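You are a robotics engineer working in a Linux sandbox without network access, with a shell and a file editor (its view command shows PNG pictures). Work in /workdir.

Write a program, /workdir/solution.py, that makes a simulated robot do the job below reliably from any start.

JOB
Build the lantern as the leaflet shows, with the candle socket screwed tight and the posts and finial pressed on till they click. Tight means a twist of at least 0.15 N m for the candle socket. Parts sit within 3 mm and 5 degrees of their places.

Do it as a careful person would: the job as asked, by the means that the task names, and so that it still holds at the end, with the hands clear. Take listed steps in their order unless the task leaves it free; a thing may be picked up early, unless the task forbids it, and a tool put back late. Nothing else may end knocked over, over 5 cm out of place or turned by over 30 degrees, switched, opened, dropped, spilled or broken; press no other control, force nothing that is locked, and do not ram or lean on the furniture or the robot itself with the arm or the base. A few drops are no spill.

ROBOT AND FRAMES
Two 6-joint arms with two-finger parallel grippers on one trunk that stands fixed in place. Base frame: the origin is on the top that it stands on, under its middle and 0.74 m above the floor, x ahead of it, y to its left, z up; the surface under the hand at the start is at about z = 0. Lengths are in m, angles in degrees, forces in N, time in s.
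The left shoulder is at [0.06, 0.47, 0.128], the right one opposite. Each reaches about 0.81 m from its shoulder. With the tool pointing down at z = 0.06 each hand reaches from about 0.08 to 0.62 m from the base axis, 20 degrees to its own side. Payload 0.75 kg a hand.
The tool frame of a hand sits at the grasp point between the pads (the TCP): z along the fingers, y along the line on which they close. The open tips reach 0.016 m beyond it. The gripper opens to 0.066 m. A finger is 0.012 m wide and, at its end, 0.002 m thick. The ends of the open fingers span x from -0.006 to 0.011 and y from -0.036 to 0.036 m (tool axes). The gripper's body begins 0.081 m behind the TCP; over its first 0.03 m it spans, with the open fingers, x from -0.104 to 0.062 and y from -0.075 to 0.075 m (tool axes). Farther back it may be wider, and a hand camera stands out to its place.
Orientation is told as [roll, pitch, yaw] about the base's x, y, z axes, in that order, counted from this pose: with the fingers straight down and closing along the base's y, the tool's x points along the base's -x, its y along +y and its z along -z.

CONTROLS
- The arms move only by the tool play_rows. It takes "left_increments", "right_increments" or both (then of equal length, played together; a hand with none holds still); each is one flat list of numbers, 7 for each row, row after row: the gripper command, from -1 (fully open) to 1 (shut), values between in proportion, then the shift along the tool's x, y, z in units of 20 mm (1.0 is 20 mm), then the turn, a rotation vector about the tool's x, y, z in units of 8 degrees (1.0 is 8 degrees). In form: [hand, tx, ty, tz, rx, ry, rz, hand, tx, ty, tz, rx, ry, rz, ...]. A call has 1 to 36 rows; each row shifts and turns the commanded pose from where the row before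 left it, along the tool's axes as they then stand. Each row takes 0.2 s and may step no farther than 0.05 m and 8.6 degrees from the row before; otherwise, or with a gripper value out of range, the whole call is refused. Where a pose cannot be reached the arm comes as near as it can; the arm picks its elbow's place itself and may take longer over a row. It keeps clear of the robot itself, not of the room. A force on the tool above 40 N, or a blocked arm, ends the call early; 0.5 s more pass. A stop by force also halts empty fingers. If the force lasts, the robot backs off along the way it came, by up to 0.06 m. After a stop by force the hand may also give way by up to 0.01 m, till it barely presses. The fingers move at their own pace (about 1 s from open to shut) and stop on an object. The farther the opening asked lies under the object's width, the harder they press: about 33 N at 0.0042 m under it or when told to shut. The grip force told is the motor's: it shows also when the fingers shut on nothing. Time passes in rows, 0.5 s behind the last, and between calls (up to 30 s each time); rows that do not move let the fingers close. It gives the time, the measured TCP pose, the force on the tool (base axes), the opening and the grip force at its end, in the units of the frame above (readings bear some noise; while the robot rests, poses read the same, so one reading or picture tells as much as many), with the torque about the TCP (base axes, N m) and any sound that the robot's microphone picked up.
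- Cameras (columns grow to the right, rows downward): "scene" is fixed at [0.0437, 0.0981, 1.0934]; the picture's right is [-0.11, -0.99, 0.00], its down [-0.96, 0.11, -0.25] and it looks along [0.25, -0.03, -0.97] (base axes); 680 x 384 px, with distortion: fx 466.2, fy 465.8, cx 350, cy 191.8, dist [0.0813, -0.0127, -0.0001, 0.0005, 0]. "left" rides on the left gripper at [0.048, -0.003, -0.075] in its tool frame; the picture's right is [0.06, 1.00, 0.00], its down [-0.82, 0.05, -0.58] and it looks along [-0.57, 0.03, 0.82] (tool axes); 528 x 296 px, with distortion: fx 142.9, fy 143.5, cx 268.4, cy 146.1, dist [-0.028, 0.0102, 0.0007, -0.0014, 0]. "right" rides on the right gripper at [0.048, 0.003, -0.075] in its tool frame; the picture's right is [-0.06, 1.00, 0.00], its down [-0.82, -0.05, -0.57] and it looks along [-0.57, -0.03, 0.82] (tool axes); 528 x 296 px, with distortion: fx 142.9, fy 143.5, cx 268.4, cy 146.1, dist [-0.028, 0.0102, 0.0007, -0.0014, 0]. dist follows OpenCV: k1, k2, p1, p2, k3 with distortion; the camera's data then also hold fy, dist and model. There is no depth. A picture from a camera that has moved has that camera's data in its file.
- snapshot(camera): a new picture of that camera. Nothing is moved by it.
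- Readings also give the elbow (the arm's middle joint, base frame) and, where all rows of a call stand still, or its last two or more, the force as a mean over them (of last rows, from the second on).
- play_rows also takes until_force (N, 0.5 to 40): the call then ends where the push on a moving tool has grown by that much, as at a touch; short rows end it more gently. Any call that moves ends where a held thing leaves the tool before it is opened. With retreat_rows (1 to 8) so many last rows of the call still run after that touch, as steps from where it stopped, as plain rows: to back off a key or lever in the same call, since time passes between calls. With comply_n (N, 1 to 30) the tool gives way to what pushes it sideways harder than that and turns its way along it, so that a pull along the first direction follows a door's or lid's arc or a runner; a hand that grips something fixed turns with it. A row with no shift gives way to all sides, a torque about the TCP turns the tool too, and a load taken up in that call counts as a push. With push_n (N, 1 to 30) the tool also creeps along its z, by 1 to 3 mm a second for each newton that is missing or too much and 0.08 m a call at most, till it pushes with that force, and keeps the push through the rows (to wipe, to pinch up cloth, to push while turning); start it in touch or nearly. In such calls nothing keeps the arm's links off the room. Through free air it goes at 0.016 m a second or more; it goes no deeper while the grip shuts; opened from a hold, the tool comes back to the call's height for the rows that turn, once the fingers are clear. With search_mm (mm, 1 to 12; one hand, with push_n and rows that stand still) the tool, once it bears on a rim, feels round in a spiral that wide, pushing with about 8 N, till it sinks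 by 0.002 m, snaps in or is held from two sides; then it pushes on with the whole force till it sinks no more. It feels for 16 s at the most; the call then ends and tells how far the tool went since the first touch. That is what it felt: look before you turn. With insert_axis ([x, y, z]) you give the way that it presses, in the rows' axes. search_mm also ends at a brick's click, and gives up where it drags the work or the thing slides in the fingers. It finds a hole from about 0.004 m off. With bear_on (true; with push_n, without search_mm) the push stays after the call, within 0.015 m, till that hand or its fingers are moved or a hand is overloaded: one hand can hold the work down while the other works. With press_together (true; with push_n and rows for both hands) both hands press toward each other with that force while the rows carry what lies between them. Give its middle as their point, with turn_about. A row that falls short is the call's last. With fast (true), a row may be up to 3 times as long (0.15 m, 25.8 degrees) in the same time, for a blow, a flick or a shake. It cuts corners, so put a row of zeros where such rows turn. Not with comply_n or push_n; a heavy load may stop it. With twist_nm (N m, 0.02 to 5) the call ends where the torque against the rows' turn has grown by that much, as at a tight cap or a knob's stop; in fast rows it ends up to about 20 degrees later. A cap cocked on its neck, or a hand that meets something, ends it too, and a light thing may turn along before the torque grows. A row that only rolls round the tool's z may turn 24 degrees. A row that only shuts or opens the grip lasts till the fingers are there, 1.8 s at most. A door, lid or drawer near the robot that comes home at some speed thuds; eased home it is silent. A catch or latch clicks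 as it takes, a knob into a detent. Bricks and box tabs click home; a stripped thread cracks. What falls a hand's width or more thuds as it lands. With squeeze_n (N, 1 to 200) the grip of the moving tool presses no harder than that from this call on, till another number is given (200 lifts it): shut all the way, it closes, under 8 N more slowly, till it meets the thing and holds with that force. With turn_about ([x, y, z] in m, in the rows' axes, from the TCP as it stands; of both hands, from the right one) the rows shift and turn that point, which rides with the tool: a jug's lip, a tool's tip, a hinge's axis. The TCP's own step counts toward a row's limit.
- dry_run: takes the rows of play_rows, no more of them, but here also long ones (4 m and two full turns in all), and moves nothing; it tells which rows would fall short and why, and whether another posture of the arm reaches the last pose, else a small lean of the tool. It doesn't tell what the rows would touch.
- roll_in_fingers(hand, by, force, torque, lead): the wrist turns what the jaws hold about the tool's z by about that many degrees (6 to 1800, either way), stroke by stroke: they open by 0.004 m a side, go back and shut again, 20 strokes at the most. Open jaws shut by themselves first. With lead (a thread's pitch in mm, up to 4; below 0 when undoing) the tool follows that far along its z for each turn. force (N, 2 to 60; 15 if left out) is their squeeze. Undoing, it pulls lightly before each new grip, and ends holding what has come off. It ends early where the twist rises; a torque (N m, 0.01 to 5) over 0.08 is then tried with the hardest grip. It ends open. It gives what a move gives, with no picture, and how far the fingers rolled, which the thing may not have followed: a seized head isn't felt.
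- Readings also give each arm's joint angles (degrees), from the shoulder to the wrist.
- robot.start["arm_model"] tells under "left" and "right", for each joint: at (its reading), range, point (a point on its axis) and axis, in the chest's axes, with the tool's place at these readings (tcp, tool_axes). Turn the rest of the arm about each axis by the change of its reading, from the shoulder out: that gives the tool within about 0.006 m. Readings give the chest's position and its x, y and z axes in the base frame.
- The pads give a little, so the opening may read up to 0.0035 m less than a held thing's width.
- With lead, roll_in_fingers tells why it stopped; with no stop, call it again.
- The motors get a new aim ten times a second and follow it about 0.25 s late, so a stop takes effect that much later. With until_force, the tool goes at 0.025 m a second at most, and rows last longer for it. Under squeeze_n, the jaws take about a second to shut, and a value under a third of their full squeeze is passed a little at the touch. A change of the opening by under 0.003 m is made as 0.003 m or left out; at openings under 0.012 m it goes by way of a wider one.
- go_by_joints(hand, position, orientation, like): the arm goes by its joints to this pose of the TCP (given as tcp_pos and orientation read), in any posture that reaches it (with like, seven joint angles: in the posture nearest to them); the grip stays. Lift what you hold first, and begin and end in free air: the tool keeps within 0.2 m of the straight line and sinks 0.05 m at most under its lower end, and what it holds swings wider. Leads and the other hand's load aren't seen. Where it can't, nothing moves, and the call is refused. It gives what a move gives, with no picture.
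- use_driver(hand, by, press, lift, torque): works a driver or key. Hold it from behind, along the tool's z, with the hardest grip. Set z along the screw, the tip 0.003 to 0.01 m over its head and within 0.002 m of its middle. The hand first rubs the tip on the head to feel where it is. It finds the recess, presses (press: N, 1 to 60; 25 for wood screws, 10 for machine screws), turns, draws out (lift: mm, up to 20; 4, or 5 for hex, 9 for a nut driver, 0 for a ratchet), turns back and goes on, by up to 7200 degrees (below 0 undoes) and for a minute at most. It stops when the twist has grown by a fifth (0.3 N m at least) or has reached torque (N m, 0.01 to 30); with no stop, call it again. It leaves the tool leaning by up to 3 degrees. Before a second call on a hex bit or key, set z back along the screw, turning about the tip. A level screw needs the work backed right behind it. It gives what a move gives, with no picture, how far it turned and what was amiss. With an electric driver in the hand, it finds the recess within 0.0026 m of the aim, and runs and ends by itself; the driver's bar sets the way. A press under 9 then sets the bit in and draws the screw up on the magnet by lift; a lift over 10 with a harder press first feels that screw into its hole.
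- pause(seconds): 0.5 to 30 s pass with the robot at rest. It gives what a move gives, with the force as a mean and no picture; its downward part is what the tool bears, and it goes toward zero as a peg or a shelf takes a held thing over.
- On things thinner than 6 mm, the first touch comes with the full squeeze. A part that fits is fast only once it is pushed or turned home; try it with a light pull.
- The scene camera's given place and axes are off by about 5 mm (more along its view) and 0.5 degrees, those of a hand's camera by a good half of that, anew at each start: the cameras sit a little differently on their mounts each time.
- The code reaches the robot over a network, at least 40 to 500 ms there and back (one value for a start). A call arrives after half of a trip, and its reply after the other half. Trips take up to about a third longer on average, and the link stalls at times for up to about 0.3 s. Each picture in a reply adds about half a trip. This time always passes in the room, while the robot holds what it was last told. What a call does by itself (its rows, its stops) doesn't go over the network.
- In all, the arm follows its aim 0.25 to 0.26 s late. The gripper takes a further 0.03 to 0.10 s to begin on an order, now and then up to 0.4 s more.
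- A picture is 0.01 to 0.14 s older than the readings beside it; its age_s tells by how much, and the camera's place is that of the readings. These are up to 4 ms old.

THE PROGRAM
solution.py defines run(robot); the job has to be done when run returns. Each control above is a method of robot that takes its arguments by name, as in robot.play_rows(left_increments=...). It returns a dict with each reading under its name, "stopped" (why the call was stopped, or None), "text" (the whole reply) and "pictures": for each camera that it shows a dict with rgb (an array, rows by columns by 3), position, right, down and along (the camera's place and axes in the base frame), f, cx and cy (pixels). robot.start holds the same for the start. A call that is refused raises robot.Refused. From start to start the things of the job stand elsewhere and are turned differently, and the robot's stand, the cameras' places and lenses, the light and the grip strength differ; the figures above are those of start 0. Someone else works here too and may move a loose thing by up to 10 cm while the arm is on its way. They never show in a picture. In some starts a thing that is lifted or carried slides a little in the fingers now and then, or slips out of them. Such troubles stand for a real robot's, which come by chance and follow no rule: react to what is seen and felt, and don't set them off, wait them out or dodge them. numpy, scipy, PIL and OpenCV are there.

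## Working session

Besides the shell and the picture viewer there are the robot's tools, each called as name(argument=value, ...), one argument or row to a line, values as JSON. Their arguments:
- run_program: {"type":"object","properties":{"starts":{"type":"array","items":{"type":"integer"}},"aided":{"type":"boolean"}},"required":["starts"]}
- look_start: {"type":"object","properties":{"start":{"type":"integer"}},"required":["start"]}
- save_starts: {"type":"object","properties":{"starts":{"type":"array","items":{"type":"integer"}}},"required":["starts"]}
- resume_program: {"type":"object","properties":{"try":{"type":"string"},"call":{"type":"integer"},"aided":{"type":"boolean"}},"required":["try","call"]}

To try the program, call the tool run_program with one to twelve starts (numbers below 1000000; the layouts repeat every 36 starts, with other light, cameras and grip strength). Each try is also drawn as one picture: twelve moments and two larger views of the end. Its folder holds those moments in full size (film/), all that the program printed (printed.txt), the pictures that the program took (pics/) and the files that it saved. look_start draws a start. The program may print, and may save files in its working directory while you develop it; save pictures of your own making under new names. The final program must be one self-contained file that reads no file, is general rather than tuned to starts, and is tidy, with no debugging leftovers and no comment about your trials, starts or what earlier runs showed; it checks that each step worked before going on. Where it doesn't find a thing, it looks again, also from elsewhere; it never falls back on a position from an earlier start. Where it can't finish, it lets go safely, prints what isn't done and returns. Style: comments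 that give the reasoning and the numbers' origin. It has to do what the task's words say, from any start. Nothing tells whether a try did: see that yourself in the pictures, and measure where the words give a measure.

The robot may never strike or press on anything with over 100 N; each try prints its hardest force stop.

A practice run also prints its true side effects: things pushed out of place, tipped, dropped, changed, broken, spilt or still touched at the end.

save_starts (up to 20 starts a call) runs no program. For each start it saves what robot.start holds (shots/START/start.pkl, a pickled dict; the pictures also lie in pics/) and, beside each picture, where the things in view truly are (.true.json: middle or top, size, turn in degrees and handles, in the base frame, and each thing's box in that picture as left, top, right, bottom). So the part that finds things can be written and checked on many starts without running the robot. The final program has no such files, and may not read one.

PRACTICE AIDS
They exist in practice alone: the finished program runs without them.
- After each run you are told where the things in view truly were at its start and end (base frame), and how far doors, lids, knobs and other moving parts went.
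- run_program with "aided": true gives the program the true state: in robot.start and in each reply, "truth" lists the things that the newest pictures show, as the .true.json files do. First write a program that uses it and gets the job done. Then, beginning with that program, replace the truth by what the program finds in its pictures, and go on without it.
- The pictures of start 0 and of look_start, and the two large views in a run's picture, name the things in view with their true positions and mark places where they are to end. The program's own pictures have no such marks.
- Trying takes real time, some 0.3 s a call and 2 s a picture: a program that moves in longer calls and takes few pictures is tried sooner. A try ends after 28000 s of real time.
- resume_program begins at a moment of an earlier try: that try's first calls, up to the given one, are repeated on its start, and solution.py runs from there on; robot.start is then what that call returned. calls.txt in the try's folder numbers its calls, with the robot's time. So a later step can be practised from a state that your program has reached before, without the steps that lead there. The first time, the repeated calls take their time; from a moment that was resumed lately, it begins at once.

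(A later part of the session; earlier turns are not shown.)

```bash
cd /workdir; cat src/70_job.py
```

```text
# ---------------------------------------------------------------------------------- the job

TRIES = 5               # for each step
SEATED = 4.5 * MM       # a part that is farther from its place stands on a rim: the least stroke is 12 mm
AWKWARD = 6             # a plan's cost from which a change of grip on the table is weighed
# Where lining up by eye has failed twice, the places round the aim are tried, in mm.
DODGES = ((0, 0), (0, 0), (1.5, 0), (-1.5, 0), (0, 1.5), (0, -1.5))
TWIST = 0.2             # N m beyond the wrist's friction; the task asks for 0.15


def tipped(degrees, height, middle=0):
    """A part's pose when tipped over about a point of its axis, so many mm up, that lies at a height."""
    return pose((0, 0, height * MM), turn(1, degrees * DEG)) @ pose((0, 0, -middle * MM))


class Job:
    def __init__(self, robot):
        self.world = world = World(robot.start)
        upright, square, anyhow = (np.eye(4), 0), (np.eye(4), 90 * DEG), 360 * DEG
        self.base = world.add("base", base_shape(), square)
        self.dish = world.add("dish", dish_shape(), upright, turned=True, wobble=1.5)
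        self.socket = world.add("socket", socket_shape(), (tipped(90, 14.4, 19), anyhow), upright,
                                (tipped(74, 13.8, 19), anyhow), (tipped(180, 38.5), 0), turned=True)
        self.candle = world.add("candle", candle_shape(), upright, (tipped(90, 9.8, 28), anyhow), turned=True)
        self.frame = world.add("frame", frame_shape(), square, wobble=1.5)
        self.roof = world.add("roof", roof_shape(), square, turned=True, wobble=0.7)
        self.finial = world.add("finial", finial_shape(), (tipped(82, 13, 17), anyhow), upright, turned=True, wobble=1.5)
        self.holder = world.add("holder", holder_shape(), (np.eye(4), 180 * DEG), rough=1)
        self.rack = world.add("rack", rack_shape(), (np.eye(4), anyhow), rough=1)
        self.shelves = world.add("shelves", shelves_shape(), upright, rough=FURNITURE)
        self.leaflet = world.add("leaflet", leaflet_shape(), (tipped(30, 0), 0), rough=FURNITURE)
        self.posts = [world.add(f"post {count + 1}", post_shape(), (tipped(90, 11.6, 65), anyhow), slender=True)
                      for count in range(4)]
        self.panes = {colour: world.add(colour + " pane", pane_shape(colour), slender=True) for colour in PANES}
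        # Both lean a little in their slots, and may stand off their middles.
        for post, slot in zip(self.posts, POST_SLOTS):
            world.put(post, pose((slot, 0, 24 * MM)), doubt(0.6, 0.5, 1, 0.3), self.holder)
        for pane, slot in zip(self.panes.values(), PANE_SLOTS):
            world.put(pane, pose((0, slot, 8 * MM)), doubt(1, 1, 0.5, 0.3) * (1.5, 0.6, 1, 1.3, 0.2, 1), self.rack)
        self.arms = Arms(robot, world)
        self.eyes = Eyes(world, self.arms, [self.base, self.rack, self.holder, self.frame, self.roof,
                                            self.finial, self.socket, self.dish, self.candle])
        self.held = None        # the handling and the grip of the part that is in a hand
        self.ends = []          # where that part came from and where it goes, as (carrier, pose) pairs
        self.pressed = None     # the part that was last pressed home
        self.trusted = set()    # things that seemed gone in this step, and were then found in their places
        self.sides = {}         # each pane's place

    # ------------------------------------------------------------------------------ taking

    def expect(self, body, shares):
        """Raises Missing if a thing should have shown in some views and did not."""
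        shares = [share for share in shares if share is not None]
        if shares and not seen(max(shares)) and body not in self.trusted:
            raise Missing(body)

    def holds(self, hand, how):
        """The pads give by up to 3.5 mm, but less on something thin."""
        return max(how.width - 4.5 * MM, 0.35 * how.width) < self.world.width[hand] < how.width + 2 * MM

    def approach(self, part, how, hand, grip):
        """Brings the open fingers round a part."""
        world, arms, eyes = self.world, self.arms, self.eyes
        arms.grip(hand, how.opening)
        arms.travel(hand, raised(world.pose(part) @ grip, STANDOFF), world.pose(part) @ grip)
        axis = world.pose(part)[:3, 2]
        shares = eyes.look([hand], self.base, part.root, part, anew=part if axis[2] < 0.5 else None)
        self.expect(part.root, [shares.get(part.root), shares.get(part)])
        if axis @ world.pose(part)[:3, 2] < np.cos(15 * DEG):
            raise Trouble(f"the {part.name} lies otherwise than it seemed")
        arms.settle(hand, raised(world.pose(part) @ grip, STANDOFF), 1.5 * MM)
        if arms.sink(hand, world.pose(part) @ grip, 8 * MM) > 6 * MM:
            raise Missing(part, "does not let the fingers down round it")
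        eyes.look([hand], part)

    def take(self, part, how, plan):
        world, arms, hand, stand = self.world, self.arms, plan.hand, part.root
        self.approach(part, how, hand, plan.grip)
        arms.grip(hand, 0, squeeze_n=how.squeeze)
        if not self.holds(hand, how):
            raise Missing(part, f"is not between the fingers, which shut to {world.width[hand] / MM:.0f} mm")
        self.held, self.ends = (how, plan.grip), [(part.parent, part.local)]
        self.pressed, arms.clicked = None, False
        world.clasp(part, hand, plan.grip)
        if stand is part:
            self.draw_out(part)
        else:
            world.loosen(stand, 2 * stand.give)     # it may be dragged along a little
        arms.rise(hand, how.stroke + HOVER if stand is self.base else how.lift)
        # A wide part that has swivelled between the pads would hit what it is meant to pass over.
        if part.large and (self.eyes.look([hand], part)[part] or 1) < 0.7 * MATCH:
            self.put_back(part)
            raise Trouble(f"the {part.name} hung askew in the fingers")

    def draw_out(self, part):
        """Draws a held part back, just over the table, until it is 12 mm clear of the shelves above it."""
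        world, hand, marks = self.world, part.parent, self.eyes.marks(part)
        shelves, start = [(self.shelves.shape, world.pose(self.shelves))], world.pose(hand)
        back = next(way for way in itertools.count(0, 5 * MM) if gaps_to(shelves, marks - (way, 0, 0), 0.02).min() > 12 * MM)
        if back:
            self.ends = [(None, pose((-back, 0, 0)) @ self.ends[0][1])]
            for shift in ((0, 0, 12 * MM), (-back, 0, 12 * MM)):
                self.arms.free(self.arms.slide(hand, pose(shift) @ start))

    # ------------------------------------------------------------------------------ placing

    def watch(self, part, stops):
        """Has the idle hand look at the foot of a held part. The holding hand's camera judges
        distance poorly, so a view across its own is best."""
        world, idle = self.world, OTHER[part.parent]
        marks = load_balls(part.shape, stops[1] @ part.local)[:, :3]
        marks = marks[marks[:, 2] < marks[:, 2].min() + 0.04]
        _, tool = lookout(world, idle, marks, stops, heading(stops[0][:3, 1]) + np.pi / 2)
        if tool is not None and miss(world.pose(idle), tool)[0] > 12 * MM:
            self.arms.opening[idle] = OPEN
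            with contextlib.suppress(NoWay):
                self.arms.visit(idle, tool)

    def cameras(self, part, hand, carrier):
        """Who looks at a part being placed. From aside, the dish mirrors too much to be measured."""
        return [hand] if carrier is None or part is self.dish else [OTHER[hand], hand]

    def inspect(self, part, hand, carrier, jump=4):
        """Looks at a part and at what it goes on; tells how well each matched in each view."""
        root = carrier.root if carrier else self.base
        views = [self.eyes.look(camera, root, carrier, part, jump=jump) for camera in self.cameras(part, hand, carrier)]
        if carrier:
            self.expect(root, [view.get(body) for view in views for body in (root, carrier)])
        return [view[part] for view in views if view[part] is not None]

    def line_up(self, part, how, carrier, place):
        """Brings a held part to just over its place, by eye. Returns the tool's pose as a function of
        the part's height over that place."""
        world, arms, hand = self.world, self.arms, part.parent

        def tool(height):
            return raised(world.pose(carrier) @ place, height) @ inverse(part.local)

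        arms.travel(hand, tool(how.stroke + HOVER), tool(0))
        if len(self.cameras(part, hand, carrier)) > 1:
            self.watch(part, [tool(0), tool(how.stroke), tool(STANDOFF)])
        world.loosen(part, part.give)
        if not seen((self.inspect(part, hand, carrier) or [1])[0]):
            self.inspect(part, hand, carrier, jump=10)      # it may have slid a long way
        arms.settle(hand, tool(how.stroke + 4 * MM), 2 * MM, part.local[:3, 3])
        if carrier:
            self.inspect(part, hand, carrier)
            arms.settle(hand, tool(how.stroke + 4 * MM), 0.9 * MM, part.local[:3, 3])
        return tool

    def astray(self, part, carrier, place):
        """How far a part is from a place: at its middle, or in height at any corner."""
        off = carry(self.world.pose(part), part.shape.corners) - carry(self.world.pose(carrier) @ place, part.shape.corners)
        return max(np.linalg.norm(off.mean(axis=0)), np.abs(off[:, 2]).max())

    def set_down(self, part, how, carrier, place):
        """Lowers a held part into its place. The arm is soft and stops at a touch, so a part that
        lands on a rim does no harm and is lined up anew."""
        world, arms, hand = self.world, self.arms, part.parent
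        self.ends.append((carrier, place))
        # Half of its way in, a part is past the rim, and finds the rest when let go or pressed.
        enough = min(how.stroke / 2, 8 * MM)
        for dodge in DODGES:
            tool = self.line_up(part, how, carrier, pose(np.append(dodge, 0) * MM) @ place)
            short = arms.sink(hand, tool(-2 * MM), 3 * MM if how.stroke < 0.03 else 5 * MM) - 2 * MM
            if not self.holds(hand, how):
                raise Trouble(f"the {part.name} has slipped out")
            if arms.clicked or (carrier is None and short < 2 * SEATED):
                return
            # The touch may have shifted both; only a look tells whether it is down all round.
            world.loosen(part, part.give)
            world.loosen(self.base, 1.5 * self.base.give)
            if short < enough:
                self.inspect(part, hand, carrier)
                short = self.astray(part, carrier, place)
                if short < enough or arms.clicked:
                    return
            arms.rise(hand, tool(how.stroke + HOVER)[2, 3] - world.pose(hand)[2, 3])
        raise Trouble(f"the {part.name} stays {short / MM:.0f} mm from its place")

    def click(self, part):
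        """Presses a held part straight down, harder and harder, until it is heard to click. No push
        fit takes more than 30 N."""
        world, arms, hand = self.world, self.arms, part.parent
        for force in (10, 15, 20, 25, 30):
            if not arms.clicked:
                arms.press(hand, world.pose(part)[:3, 3], force)
        arms.press(hand, np.zeros(3), 0)
        self.pressed = part

    def let_go(self, part, carrier, place):
        world, arms, hand, how = self.world, self.arms, part.parent, self.held[0]
        world.put(part, place, doubt(1, 1, 1) if carrier else doubt(3, 0.05, 3, 0.3), carrier)
        arms.grip(hand, how.opening)
        self.held = None
        arms.rise(hand, STANDOFF)

    def put_back(self, part):
        """Returns a held part to where it came from, or at least lets go of it on something."""
        world, hand, how, (carrier, place) = self.world, part.parent, self.held[0], self.ends[0]
        try:
            self.set_down(part, how._replace(stroke=0.7 * how.lift), carrier, place)
        except Trouble:
            if not self.holds(hand, how):
                raise
            self.arms.sink(hand, raised(world.pose(hand), -world.pose(part)[2, 3] - 0.02), 5 * MM)
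            carrier, place = None, world.pose(part)
        self.let_go(part, carrier, place)

    # ------------------------------------------------------------------------------ carrying

    def relay(self, part, how, goals, direct):
        """Sets a part down on the table, turned or stood up, if that makes its way easier than the
        direct one. Tells whether it did."""
        stations = [(station, period) for spot in free_spots(self.world, part) for rest, period in part.rests[:2]
                    for _, station in turned(pose(spot) @ rest, np.arange(0, period - 1e-6, 30 * DEG) if period else [0])]
        onward = choose(self.world, part, how, goals, [station for station, _ in stations]) if stations else []
        ends = [end for plan, (station, period) in zip(onward, stations) if plan.hand
                for end in turned(station, np.arange(0, 6.28, period) if period else ALL_ROUND, plan.cost + 3)]
        ways = [way._replace(stroke=5 * MM) for way in (how, *how.others) if ends]
        plan, how = min([(direct, None)] + [(choose(self.world, part, way, ends)[0], way) for way in ways],
                        key=lambda option: option[0].cost)
        if how is None:
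            return False
        self.take(part, how, plan)
        self.set_down(part, how, None, ends[plan.goal][1])
        self.let_go(part, None, ends[plan.goal][1])
        self.expect(part, [self.eyes.look([plan.hand], self.base, part)[part]])
        return True

    def bring(self, part, how, carrier, places):
        """Takes a part and lowers it into the easiest of its (cost, pose) places; returns that pose."""
        world = self.world

        def goals():
            return [(cost, world.pose(carrier) @ place) for cost, place in places]

        if part.parent not in HANDS:
            self.eyes.check_table()
            plan = choose(world, part, how, goals())[0]
            if plan.cost > AWKWARD and self.relay(part, how, goals(), plan):
                plan = choose(world, part, how, goals())[0]
            if plan.hand is None:
                raise Trouble(f"no grip takes the {part.name} to its place")
            self.take(part, how, plan)
        self.eyes.check_table()
        costs = placing(world, part.parent, part, how, self.held[1][None], goals())[:, 0]
        if not np.isfinite(costs.min()):
            self.put_back(part)
            raise Trouble(f"the {part.name} can no longer be placed with that grip")
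        self.set_down(part, how, carrier, places[costs.argmin()][1])
        return places[costs.argmin()][1]

    def sits(self, part, carrier, places):
        return part.parent is carrier and min(self.astray(part, carrier, place) for _, place in places) < SEATED

    def check_seat(self, part, cameras, place, places):
        """Looks whether a part that was let go has stayed in its place. One view can misjudge that,
        and to take a part off again is a risk of its own, so all views have to speak against it."""
        carrier, shares = part.parent, []
        for camera in cameras:
            self.world.put(part, place, part.give, carrier)
            shares.append(self.eyes.look([camera], carrier.root, carrier, part)[part])
            if seen(shares[-1]) and self.sits(part, carrier, places):
                return
        self.expect(part, shares)
        if not self.sits(part, carrier, places):
            raise Missing(part, f"seems to sit {self.astray(part, carrier, place) / MM:.0f} mm off its place")

    def fit(self, part, how, carrier, places):
        if not self.sits(part, carrier, places):
            place = self.bring(part, how, carrier, places)
            cameras = self.cameras(part, part.parent, carrier)
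            self.let_go(part, carrier, place)
            self.check_seat(part, cameras, place, places)

    def press_on(self, part, how, carrier, places):
        """Fits a part that clicks. The click shows that it is home, and from then on it cannot move.
        A click between two calls goes unheard, so after the hardest push it is enough to see the part
        in its place: to pull at it would lift the whole lantern."""
        if not (self.pressed is part and self.sits(part, carrier, places)):
            place = self.bring(part, how, carrier, places)
            cameras = self.cameras(part, part.parent, carrier)
            self.click(part)
            self.world.loosen(self.base, self.base.give)
            self.let_go(part, carrier, place)
            if not self.arms.clicked:
                print(f"  the {part.name} was pressed with 30 N, but no click was heard")
                self.check_seat(part, cameras, place, places)
        self.fix(part, carrier, min((place for _, place in places), key=lambda place: sum(miss(part.local, place))))

    def fix(self, part, carrier, place):
        part.fast = True
        self.world.put(part, place, np.zeros(6), carrier)

    # ------------------------------------------------------------------------------ the steps

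    def sweep(self):
        """The hand that can turn the socket farthest in one stroke, its first grip, and that angle."""
        world, strokes = self.world, []
        for hand in HANDS:
            costs = taking(world, hand, SCREWING, [world.pose(self.socket)])[0]
            rolls = SENSE[hand] * np.array([world.joints_for(hand, world.pose(self.socket) @ grip)[5] for _, grip in SCREWING.grips])
            order = np.argsort(rolls)
            for first, steps in itertools.product(range(len(order)), range(3, 16)):
                if first + steps < len(order):
                    strokes.append((costs[order[first:first + steps + 1]].max() + 24 / steps, hand, order[first], steps))
        cost, hand, first, steps = min(strokes)
        if not np.isfinite(cost):
            raise Trouble("there is no room to turn the socket")
        return hand, SCREWING.grips[first][1], steps * ALL_ROUND[1]

    def screw(self):
        """Turns the socket clockwise, stroke by stroke, until it resists a fast twist and then a slow one."""
        world, arms = self.world, self.arms
        hand, grip, stroke = self.sweep()
        arms.park(OTHER[hand])
        self.approach(self.socket, SCREWING, hand, grip)
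        first, turns = world.joints[hand][5], 0
        while turns < 6:        # twice what the thread has
            arms.grip(hand, 0, squeeze_n=SCREWING.squeeze)
            if not self.holds(hand, SCREWING):
                raise Missing(self.socket, "is not between the fingers")
            tight = (arms.roll(hand, stroke, 7 * DEG, twist_nm=TWIST)["stopped"]
                     and arms.roll(hand, 14 * DEG, 2 * DEG, twist_nm=TWIST)["stopped"])
            turns += abs(world.joints[hand][5] - first) / (360 * DEG)
            if not self.holds(hand, SCREWING):
                raise Missing(self.socket, "has left the fingers")
            arms.grip(hand, SCREWING.opening)
            if tight:
                arms.rise(hand, STANDOFF)
                return
            arms.free(arms.roll(hand, SENSE[hand] * (first - arms.aim[hand][5]), 20 * DEG))
        raise Trouble("the socket turns without getting tight")

    def fit_socket(self):
        self.fit(self.socket, SOCKET, self.base, turned(SOCKET_START, ALL_ROUND))
        self.screw()
        self.fix(self.socket, self.base, SOCKET_PLACE)
        self.world.loosen(self.base, 2 * self.base.give)

    def fit_post(self):
        """The hole that is hardest to reach goes first, as each post takes some room from the next."""
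        world, base = self.world, self.world.pose(self.base)
        holes = [hole for hole in POST_PLACES if all(miss(post.local, hole)[0] > 0.01 for post in self.posts if post.fast)]
        loose = [post for post in self.posts if not post.fast]
        loose = [post for post in loose if post.parent is not self.holder] or loose
        hardest, post = holes[0], loose[0]
        if post.parent not in HANDS:
            costs = np.array([[choose(world, post, POST, turned(base @ hole, SQUARE))[0].cost for post in loose] for hole in holes])
            row = np.minimum(costs.min(axis=1), 20).argmax()
            hardest, post = holes[row], loose[costs[row].argmin()]
        self.press_on(post, POST, self.base, sum((turned(hole, SQUARE, 0 if hole is hardest else 6) for hole in holes), []))

    def pane_cost(self, colour, place):
        goals = turned(self.world.pose(self.base) @ place, SQUARE[::2])
        return min(choose(self.world, self.panes[colour], PANE, goals)[0].cost, 30)

    def fit_panes(self, pair):
        """The base is alike on all sides, so the red pane may go on whichever suits the arms best; a
        tie goes to the one that faces the robot. The leaflet leaves the order within a pair free."""
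        if not self.sides:
            costs = {colour: [self.pane_cost(colour, place) for place in PANE_PLACES] for colour in PANES}
            front = min(range(4), key=lambda side: 10 * (self.world.pose(self.base) @ PANE_PLACES[side])[0, 3] + sum(
                costs[colour][(side + count) % 4] for count, colour in enumerate(PANES_ROUND)))
            self.sides = {colour: PANE_PLACES[(front + count) % 4] for count, colour in enumerate(PANES_ROUND)}
        if all(self.panes[colour].parent is self.rack for colour in pair):
            first, second = (self.pane_cost(colour, self.sides[colour]) for colour in pair)
            pair = pair[::-1] if first > second + 4 else pair
        for colour in sorted(pair, key=lambda colour: self.panes[colour].parent is self.rack):
            self.fit(self.panes[colour], PANE, self.base, turned(self.sides[colour], SQUARE[::2]))

    def steps(self):
        """The leaflet's steps, in its order."""
        do = functools.partial
        return [("finding the parts", do(self.eyes.survey, self.base, self.leaflet, self.shelves)),
                ("the drip dish", do(self.fit, self.dish, DISH, self.base, turned(DISH_PLACE, ALL_ROUND))),
                ("the socket, screwed tight", self.fit_socket),
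                ("the candle", do(self.fit, self.candle, CANDLE, self.socket, turned(CANDLE_PLACE, ALL_ROUND))),
                *[(f"the {nth} post", self.fit_post) for nth in ("first", "second", "third", "fourth")],
                ("the green and blue panes", do(self.fit_panes, PANES[:2])),
                ("the red and yellow panes", do(self.fit_panes, PANES[2:])),
                ("the top frame", do(self.fit, self.frame, FRAME, self.base, turned(FRAME_PLACE, SQUARE))),
                ("the roof", do(self.fit, self.roof, ROOF, self.frame, turned(ROOF_PLACE, SQUARE))),
                ("the finial", do(self.press_on, self.finial, FINIAL, self.roof, turned(FINIAL_PLACE, ALL_ROUND)))]

    # ------------------------------------------------------------------------------ trouble

    def free_hands(self):
        """Gets both hands up and clear, with their load if they still have it. Returns a part that
        one has lost; it is taken to have fallen straight down, until a look tells better."""
        world, arms, lost = self.world, self.arms, None
        for hand in HANDS:
            part = world.load(hand)
            if part and arms.clicked:
                self.pressed = part
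                self.let_go(part, *self.ends[-1])
            elif part and not self.holds(hand, self.held[0]):
                under = world.pose(part)[:3, 3] * (1, 1, 0)
                world.put(part, pose(under) @ (part.rests[0][0] if part.rests else np.eye(4)), doubt(5, 0.05, 5, 0.3))
                for carrier, place in self.ends:
                    if np.linalg.norm((world.pose(carrier) @ place)[:2, 3] - under[:2]) < 0.01:
                        world.put(part, place, doubt(1, 0.05, 1, 0.3), carrier)
                lost, self.held = part, None
                self.eyes.upset.add(part)
            if not world.load(hand) and arms.opening[hand] == 0:
                arms.grip(hand, min(world.width[hand] + 14 * MM, OPEN))
            arms.rise(hand)
        return lost

    def recover(self, trouble, regrip):
        missing = self.free_hands() or getattr(trouble, "body", None)
        self.eyes.check_table()
        if missing:
            before = self.world.pose(missing) if missing.known else None
            self.eyes.find(missing)
            if before is not None and miss(before, self.world.pose(missing))[0] < 8 * MM:
                self.trusted.add(missing)
        elif regrip and self.held:
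            self.put_back(self.world.load("left") or self.world.load("right"))

    def attempt(self, step):
        """Tries a step a few times; after every second failure a held part is gripped anew."""
        trouble, self.trusted = None, set()
        for count in range(TRIES):
            try:
                if trouble:
                    self.recover(trouble, regrip=count % 2 == 0)
                step()
                return True
            except Trouble as latest:
                trouble = latest
                print(f"  {trouble}")
        return False

    def finish(self):
        """Leaves nothing in the hands, and the hands clear of the work."""
        with contextlib.suppress(Trouble):
            self.free_hands()
            if self.held:
                self.put_back(self.world.load("left") or self.world.load("right"))
        for hand in HANDS:
            with contextlib.suppress(Trouble):
                self.arms.park(hand)


def run(robot):
    job = Job(robot)
    steps = job.steps()
    while steps and job.attempt(steps[0][1]):
        print("Done:", steps.pop(0)[0])
    job.finish()
    print("Not done: " + "; ".join(name for name, _ in steps) if steps else "The lantern is built.")
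```

```bash
cd /workdir; cat src/40_motion.py
```

```text
# ---------------------------------------------------------------------------------- keeping clear

OPEN = 66 * MM


@functools.lru_cache(None)
def finger_balls(width):
    """Balls (x, y, z, radius) that fill the two tapering fingers, in the tool frame."""
    balls = []
    for z in (15, 10, 3, -6, -18, -32, -48, -62):
        radius = np.interp(z, (-55, -35, -15, 5, 16), (25, 23, 15.5, 7, 2)) / 2
        near, far = np.interp(z, (-62, -40, 16), (26, 20, 8.3)), np.interp(z, (-55, 16), (-28, -1.5))
        for x, side in itertools.product(np.linspace(far + 0.7 * radius, near - 0.7 * radius, 3), (1, -1)):
            balls.append((x, side * (width / MM / 2 + radius), z, radius))
    return np.array(balls) * MM


# Rail, motor housing, camera and wrist, as the other hand's camera shows them, and 3 mm more.
HAND_BALLS = np.array([(x, y, -84, 16) for x in (-18, 10) for y in range(-63, 64, 18)]
                      + [(x, y, z, 19) for x in (-45, -72, -101) for y in (-11, 11) for z in (-105, -122)]
                      + [(52, 0, -81, 15), (38, 0, -104, 15)] + [(0, 0, z, 46) for z in (-130, -165, -200)]) * MM
FOREARM_BALLS = np.array([(0, 0, z, 36 if 90 < z < 200 else 52) for z in range(0, 281, 40)]) * MM
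UPPER_ARM_BALLS = np.array([(0, 0, z, 52) for z in range(130, 311, 45)]) * MM


def load_balls(shape, frame):
    """Points all over a held shape, as balls without a radius."""
    points = []
    for middle, half in shape.bulk:
        size = half if len(half) == 3 else half[[0, 0, 1]]
        grid = np.array(list(itertools.product(*(np.linspace(-1, 1, 2 + int(h / 0.012)) for h in size))))
        if len(half) == 2:
            grid[:, :2] = unit(grid[:, :2])
        points.append(middle + size * grid[np.abs(grid).max(axis=1) > 0.7])
    return np.pad(carry(frame, np.vstack(points)), ((0, 0), (0, 1)))


def arm_balls(width, load=None, settled=False):
    """Balls that fill the upper arm, the forearm and the hand with its load, and what their gaps count. Once
    a hand is settled by eye, the fingers' place is known much better than the rest, and theirs count threefold."""
    hand = [(HAND_BALLS, 1), (finger_balls(round(width, 3)), 3 if settled else 1)]
    if load is not None:
        hand.append((load_balls(load.shape, load.local), 1))
    return [np.vstack([np.c_[balls, np.full(len(balls), gain)] for balls, gain in link])
            for link in ([(UPPER_ARM_BALLS, 1)], [(FOREARM_BALLS, 1)], hand)]


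def gaps_to(things, points, far):
    """How far each point is from the bulk of some (shape, pose) pairs, as long as that is not far."""
    gaps, squares = np.full(len(points), far), np.square(points).sum(axis=1)
    for shape, frame in things:
        for middle, half in shape.bulk:
            middle = carry(frame, middle)
            near = np.flatnonzero(squares - 2 * points @ middle + middle @ middle < (np.linalg.norm(half) + far) ** 2)
            local = np.abs((points[near] - middle) @ frame[:3, :3])
            beyond = (local if len(half) == 3 else np.c_[np.hypot(local[:, 0], local[:, 1]), local[:, 2]]) - half
            distance = np.linalg.norm(np.maximum(beyond, 0), axis=1) + np.minimum(beyond.max(axis=1), 0)
            gaps[near] = np.minimum(gaps[near], distance)
    return gaps


class Room:
    """Tells how far one arm stays from the table and from a list of (shape, pose) pairs."""

    def __init__(self, world, hand, things, balls, table=True):
        self.world, self.hand, self.things, self.balls, self.table = world, hand, things, balls, table
        self.radius, self.gain = np.vstack(balls)[:, 3:].T

    def clearance(self, joints):
        """The least gap for each row of joints; gaps over 5 cm are not told apart."""
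        joints = np.atleast_2d(joints)
        if len(joints) >= 400:
            return np.concatenate([self.clearance(some) for some in np.array_split(joints, len(joints) // 200)])
        points = np.concatenate([balls[:, :3] @ frame[:, :3, :3].transpose(0, 2, 1) + frame[:, None, :3, 3]
                                 for balls, frame in zip(self.balls, self.world.links(self.hand, joints))], axis=1)
        gaps = gaps_to(self.things, points.reshape(-1, 3), 0.11).reshape(points.shape[:2])
        if self.table:
            gaps = np.minimum(gaps, points[..., 2])
        return np.minimum(((gaps - self.radius) * self.gain).min(axis=1), 0.05)

    def route(self, start, goal):
        """Joint waypoints from start to goal: straight if that is free, else up and over."""
        def lifted(joints, height):
            return np.clip(solve(self.hand, raised(forward(self.hand, joints), height)), JOINT_LOW, JOINT_HIGH)

        def trials():
            yield [start, goal]
            for up, down in sorted(itertools.product((0, 0.03, 0.07, 0.12, 0.18), repeat=2), key=sum)[1:]:
                yield [start, lifted(start, up), lifted(goal, down), goal]
            random = self.world.random
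            for count in range(400):
                ends = lifted(start, random.uniform(0, 0.12)), lifted(goal, random.uniform(0, 0.12))
                ways = np.linspace(*ends, 3 + count % 2)[1:-1]
                ways = ways + random.normal(size=ways.shape) * (18, 14, 14, 25, 20, 25) * DEG * (0.5 + count / 300)
                yield [start, ends[0], *np.clip(ways - (0, 10 * DEG, 0, 0, 0, 0), JOINT_LOW, JOINT_HIGH), ends[1], goal]

        # In mid-air the arm cuts corners and trails by a centimetre or two; near the ends it may
        # be as close to things as the ends themselves are.
        ends = self.clearance(np.array([start, goal]))
        if ends[1] < -4 * MM:
            raise NoWay(f"there is no room for the {self.hand} arm")
        best, shortfall = None, np.inf
        for count, trial in enumerate(trials()):
            path = np.vstack([start, *between(trial, 2.5 * DEG)])
            gone = np.cumsum(np.append(0, np.linalg.norm(np.diff(path, axis=0), axis=1))) * 0.3
            wanted = np.minimum(0.03, np.minimum(ends[0] + 0.25 * gone, ends[1] + 0.25 * (gone[-1] - gone)))
            gaps = self.clearance(path)
            short = (wanted - gaps).max() + (gaps < np.minimum(ends.min() - MM, 4 * MM)).any()
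            short += joint_room(path).min() < min(*joint_room(path[[0, -1]]), 0) - 2 * DEG
            if short < shortfall:
                best, shortfall = trial, short
            if shortfall < (2 + count / 25) * MM:
                return best
        raise NoWay(f"the {self.hand} arm has no free way")


def between(waypoints, step):
    """Rows of joints, no more than a step apart, that lead from the first waypoint through the rest."""
    return [row for a, b in zip(waypoints, waypoints[1:]) if np.abs(b - a).max() > 1e-6
            for row in np.linspace(a, b, 1 + int(np.ceil(np.abs(b - a).max() / step)))[1:]]


# ---------------------------------------------------------------------------------- moving

# In N m per radian, from the force that the readings tell for a command beyond a stop.
STIFFNESS = np.array([66, 160, 212, 100, 100, 30])


def lag(joints):
    """How far friction keeps each joint behind its command, as moves to and fro show it. The
    shoulder's grows with the load as the arm stretches out."""
    return np.array([0.33 * DEG, 0.52 * DEG + 0.0068 * joints[1], 0.42 * DEG, 0.05 * DEG, 0.05 * DEG, 0.25 * DEG])


def sides(change):
    """The side to which each joint's command leads for a move: none where it hardly has to turn."""
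    return np.clip(change / (0.12 * DEG), -1, 1)


def resting_poses(world, hand):
    """Poses close to the shoulder; first come those that hide least of the work from the scene camera."""
    eye = world.camera("scene")[0][:3, 3]
    spots = np.array(list(itertools.product(np.arange(0.03, 0.54, 0.03), np.arange(-0.45, 0.63, 0.03), [0.0])))
    poses = []
    for outward, (radius, height, lean) in itertools.product((0, 20, 45, 70, 95), ((0.2, 0.3, 0), (0.3, 0.42, 40))):
        towards = -SENSE[hand] * outward * DEG
        poses.append(pose(SHOULDER[hand] * (1, 1, 0) + turn(2, towards) @ (radius, 0, height),
                          tool_axes(towards, lean * DEG)))
    return np.array(sorted(poses, key=lambda tool: hidden(world.arm(hand, solve(hand, tool)), eye, spots)))


class Arms:
    """Drives the arms to true poses, through their readings' errors and their joints' friction."""

    def __init__(self, robot, world):
        self.robot, self.world = robot, world
        self.reply = robot.start
        self.opening = dict.fromkeys(HANDS, OPEN)
        self.clicked = False                # whether a click was heard since this was last cleared
        self.aim = dict(world.joints)       # the commanded joints, as far as they are known
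        self.rests = {hand: resting_poses(world, hand) for hand in HANDS}

    def call(self, control, **arguments):
        try:
            reply = dict(getattr(self.robot, control)(**arguments))
        except self.robot.Refused as refusal:
            raise Trouble(f"{control} was refused: {refusal}") from None
        self.clicked |= "snap" in str(reply.get("heard"))
        return reply

    def move(self, hand, rows, **options):
        """Plays rows of a shift and a turn in the tool's axes, with the fingers at their opening."""
        rows = np.c_[np.full(len(rows), 1 - 2 * self.opening[hand] / OPEN), np.divide(rows, [0.02] * 3 + [8 * DEG] * 3)]
        self.reply = self.call("play_rows", **{hand + "_increments": rows.ravel().tolist()}, **options)
        # A row that is out of reach also ends the call, but is told under a name of its own.
        self.reply["stopped"] = next((name for name in self.reply if "out of reach" in name), self.reply["stopped"])
        for side in HANDS:
            self.world.read_joints(side, solve(side, read_pose(self.reply, side)))
            self.world.width[side] = self.reply[side + "_width"]
        return self.reply["stopped"]

    def play(self, hand, aims, **options):
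        """Plays one row for each row of joints, or more where the step is too long for one."""
        rows, last = [], forward(hand, self.aim[hand])
        for tool in forward(hand, np.array(aims)):
            step = inverse(last) @ tool
            shift, twist = step[:3, 3], spin_of(step[:3, :3])
            count = int(max(np.linalg.norm(shift) / 0.048, np.linalg.norm(twist) / (8.4 * DEG))) + 1
            rows += [np.append(shift @ spin(twist * k / count), twist) / count for k in range(count)]
            last = tool
        for first in range(0, len(rows), 36):
            if self.move(hand, rows[first:first + 36], **options):
                break
        stopped, joints = self.reply["stopped"] or "", self.world.joints[hand]
        if "on the row's line" in stopped:
            way = np.array([self.aim[hand], *between([self.aim[hand], *aims], 0.05 * DEG)])
            joints = way[np.linalg.norm((forward(hand, way) - forward(hand, joints))[:, :3, 3], axis=1).argmin()]
        elif "out of reach" in stopped:
            self.world.barred[hand].append(aims[-1])
        self.aim[hand] = joints if stopped else aims[-1]
        return self.reply

    def room(self, hand):
        world, load = self.world, self.world.load(hand)
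        return Room(world, hand, world.scene([OTHER[hand]], [load]),
                    arm_balls(max(world.width[hand], self.opening[hand]), load))

    def free(self, reply):
        if reply["stopped"]:
            raise Trouble(f"a move was cut short: {reply['stopped']}")

    def arrive(self, hand, route, tool, trust):
        """Plays a route and ends it from half a degree beyond the friction's reach, with every joint
        turning as it will when the tool sinks. The lag is then known, and with it the command;
        trust is how much this one reading counts in that, as each move has some noise of its own."""
        goal = route[-1]
        change = self.world.joints_for(hand, raised(tool, -0.01)) - goal
        way, behind = np.where(change > -0.02 * DEG, 1, -1), lag(goal)
        rest = goal + sides(change) * behind
        rows = between(route[:-1] + [goal - way * (behind + 0.5 * DEG)], 6 * DEG)
        self.free(self.play(hand, rows + rows[-1:] + [goal + way * behind] * 2 + [rest]))
        self.aim[hand] = rest + trust * (self.world.joints[hand] - goal)

    def travel(self, hand, tool, *next_poses):
        """Goes to a pose round whatever is in the way, ready to sink from there; into a tight place it
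        goes straight down. The other arm withdraws if it hinders that or the poses that come next."""
        world, other = self.world, OTHER[hand]
        goals = world.joints_for(hand, np.array([tool, *next_poses]))
        if joint_room(goals[0]) < -3 * DEG:
            raise NoWay(f"the {hand} arm does not reach")
        balls = self.room(hand).balls
        if Room(world, hand, world.arm(other, world.joints[other]), balls, table=False).clearance(goals).min() < 5 * MM:
            self.park(other)
        if self.room(hand).clearance(goals[0])[0] < -4 * MM:
            raise NoWay(f"there is no room for the {hand} arm")
        over = raised(tool, self.headroom(hand, tool))
        try:
            route = self.room(hand).route(world.joints[hand], world.joints_for(hand, over))
        except NoWay:
            self.park(other)
            route = self.room(hand).route(world.joints[hand], world.joints_for(hand, over))
        self.arrive(hand, route, over, 1.0)
        if over[2, 3] > tool[2, 3]:
            self.settle(hand, over, 3 * MM)
            self.free(self.slide(hand, tool))

    def visit(self, hand, tool):
        """Goes roughly to a pose, which is enough for a look. If something stops it, it is not tried again."""
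        goal = self.world.joints_for(hand, tool)
        if np.abs(goal - self.world.joints[hand]).max() > 3 * DEG:
            rows = between(self.room(hand).route(self.world.joints[hand], goal), 6 * DEG)
            if self.play(hand, rows + rows[-1:])["stopped"]:
                self.world.barred[hand].append(goal)
                self.free(self.reply)

    def park(self, hand):
        joints = self.world.joints_for(hand, self.rests[hand])
        free = (self.room(hand).clearance(joints) > 0.03) & ~self.world.bars(hand, joints)
        self.visit(hand, self.rests[hand][free.argmax() if free.any() else self.room(hand).clearance(joints).argmax()])

    def settle(self, hand, tool, near, point=(0, 0, 0)):
        """Moves to a pose close by, again and again until a point of the tool is near enough to its aim."""
        for count in range(5):
            error = carry(self.world.pose(hand), point) - carry(tool, point)
            if np.linalg.norm(error * (1, 1, 0.5)) < near * (1 + count / 8) and miss(self.world.pose(hand), tool)[1] < DEG:
                return
            self.arrive(hand, [self.aim[hand], self.world.joints_for(hand, tool)], tool, 0.6)

    def line(self, hand, tool, step):
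        """Rows straight to a pose, each joint's command leading by its lag."""
        start = self.world.pose(hand)
        twist = np.append(tool[:3, 3] - start[:3, 3], spin_of(tool[:3, :3] @ start[:3, :3].T))
        length = np.linalg.norm(twist[:3])
        count = int(length / step) + 1
        path = self.world.joints_for(hand, np.array([nudged(start, twist * k / count) for k in range(count + 1)]))
        return [joints + sides((joints - before) * count * min(0.01 / max(length, 1e-4), 1)) * lag(joints)
                for before, joints in zip(path, path[1:])]

    def slide(self, hand, tool, step=8 * MM, **options):
        rows = self.line(hand, tool, step)
        return self.play(hand, rows + rows[-1:], **options)

    def sink(self, hand, tool, step):
        """Slides gently down to a pose and tells how far short of it the tool stays. Friction alone can
        trip the stop on force or hold the tool back, so it only counts as blocked if a further push of
        up to 12 mm (5 to 13 N) takes it no farther."""
        def short():
            return self.world.pose(hand)[2, 3] - tool[2, 3]

        while short() > 3 * MM:
            stopped, before = self.slide(hand, tool, step, until_force=10)["stopped"], short()
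            if before > 3 * MM:
                self.slide(hand, raised(tool, max(before - 12 * MM, 0) if stopped else -min(before, 6 * MM)), step)
            if not stopped or before - short() < 3 * MM:
                break
        left = short()
        if left > 3 * MM:
            self.press(hand, np.zeros(3), 0)        # a push would go on growing as the joints creep
        return left

    def headroom(self, hand, tool, least=0.0):
        """How far straight over a pose, and at least so far if the arm reaches, the hand and its load
        are 2 cm clear of everything, or as clear as they get."""
        heights = np.union1d(np.arange(0, least + 0.15, 0.01), [least])
        joints = self.world.joints_for(hand, raised([tool] * len(heights), heights))
        reached = np.logical_and.accumulate((joint_room(joints) > -4 * DEG) | (heights == 0))
        merit = 10 * np.minimum(heights, least) + np.minimum(self.room(hand).clearance(joints), 0.02)
        return heights[merit[reached].argmax()]

    def rise(self, hand, least=0.0):
        """Rises straight, by some height and out of any tight place."""
        height = self.headroom(hand, self.world.pose(hand), least)
        if height > 0:
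            self.free(self.slide(hand, raised(self.world.pose(hand), height), 12 * MM))

    def roll(self, hand, angle, step, **options):
        """Turns the tool about its own z, which takes the last joint alone."""
        count = int(abs(angle) / step) + 1
        stopped = self.move(hand, [(0, 0, 0, 0, 0, angle / count)] * count, **options)
        self.aim[hand] = self.world.joints[hand] if stopped else self.aim[hand] + (0, 0, 0, 0, 0, SENSE[hand] * angle)
        return self.reply

    def press(self, hand, point, force):
        """Presses a point straight down. A soft joint pushes by as much as its command lies beyond
        it, so each is sent as far ahead as its share of the force asks; 0 takes the push off."""
        joints = self.world.joints[hand]
        ahead = -force * (lever(point - self.world.pose(hand)[:3, 3]) @ jacobian(hand, joints))[2] / STIFFNESS
        aim = joints + ahead + sides(ahead) * lag(joints)
        return self.play(hand, [*np.linspace(self.aim[hand], aim, 5)[1:], aim, aim])

    def grip(self, hand, opening, **options):
        self.opening[hand] = opening
        return self.play(hand, [self.aim[hand]] * 3, **options)
```

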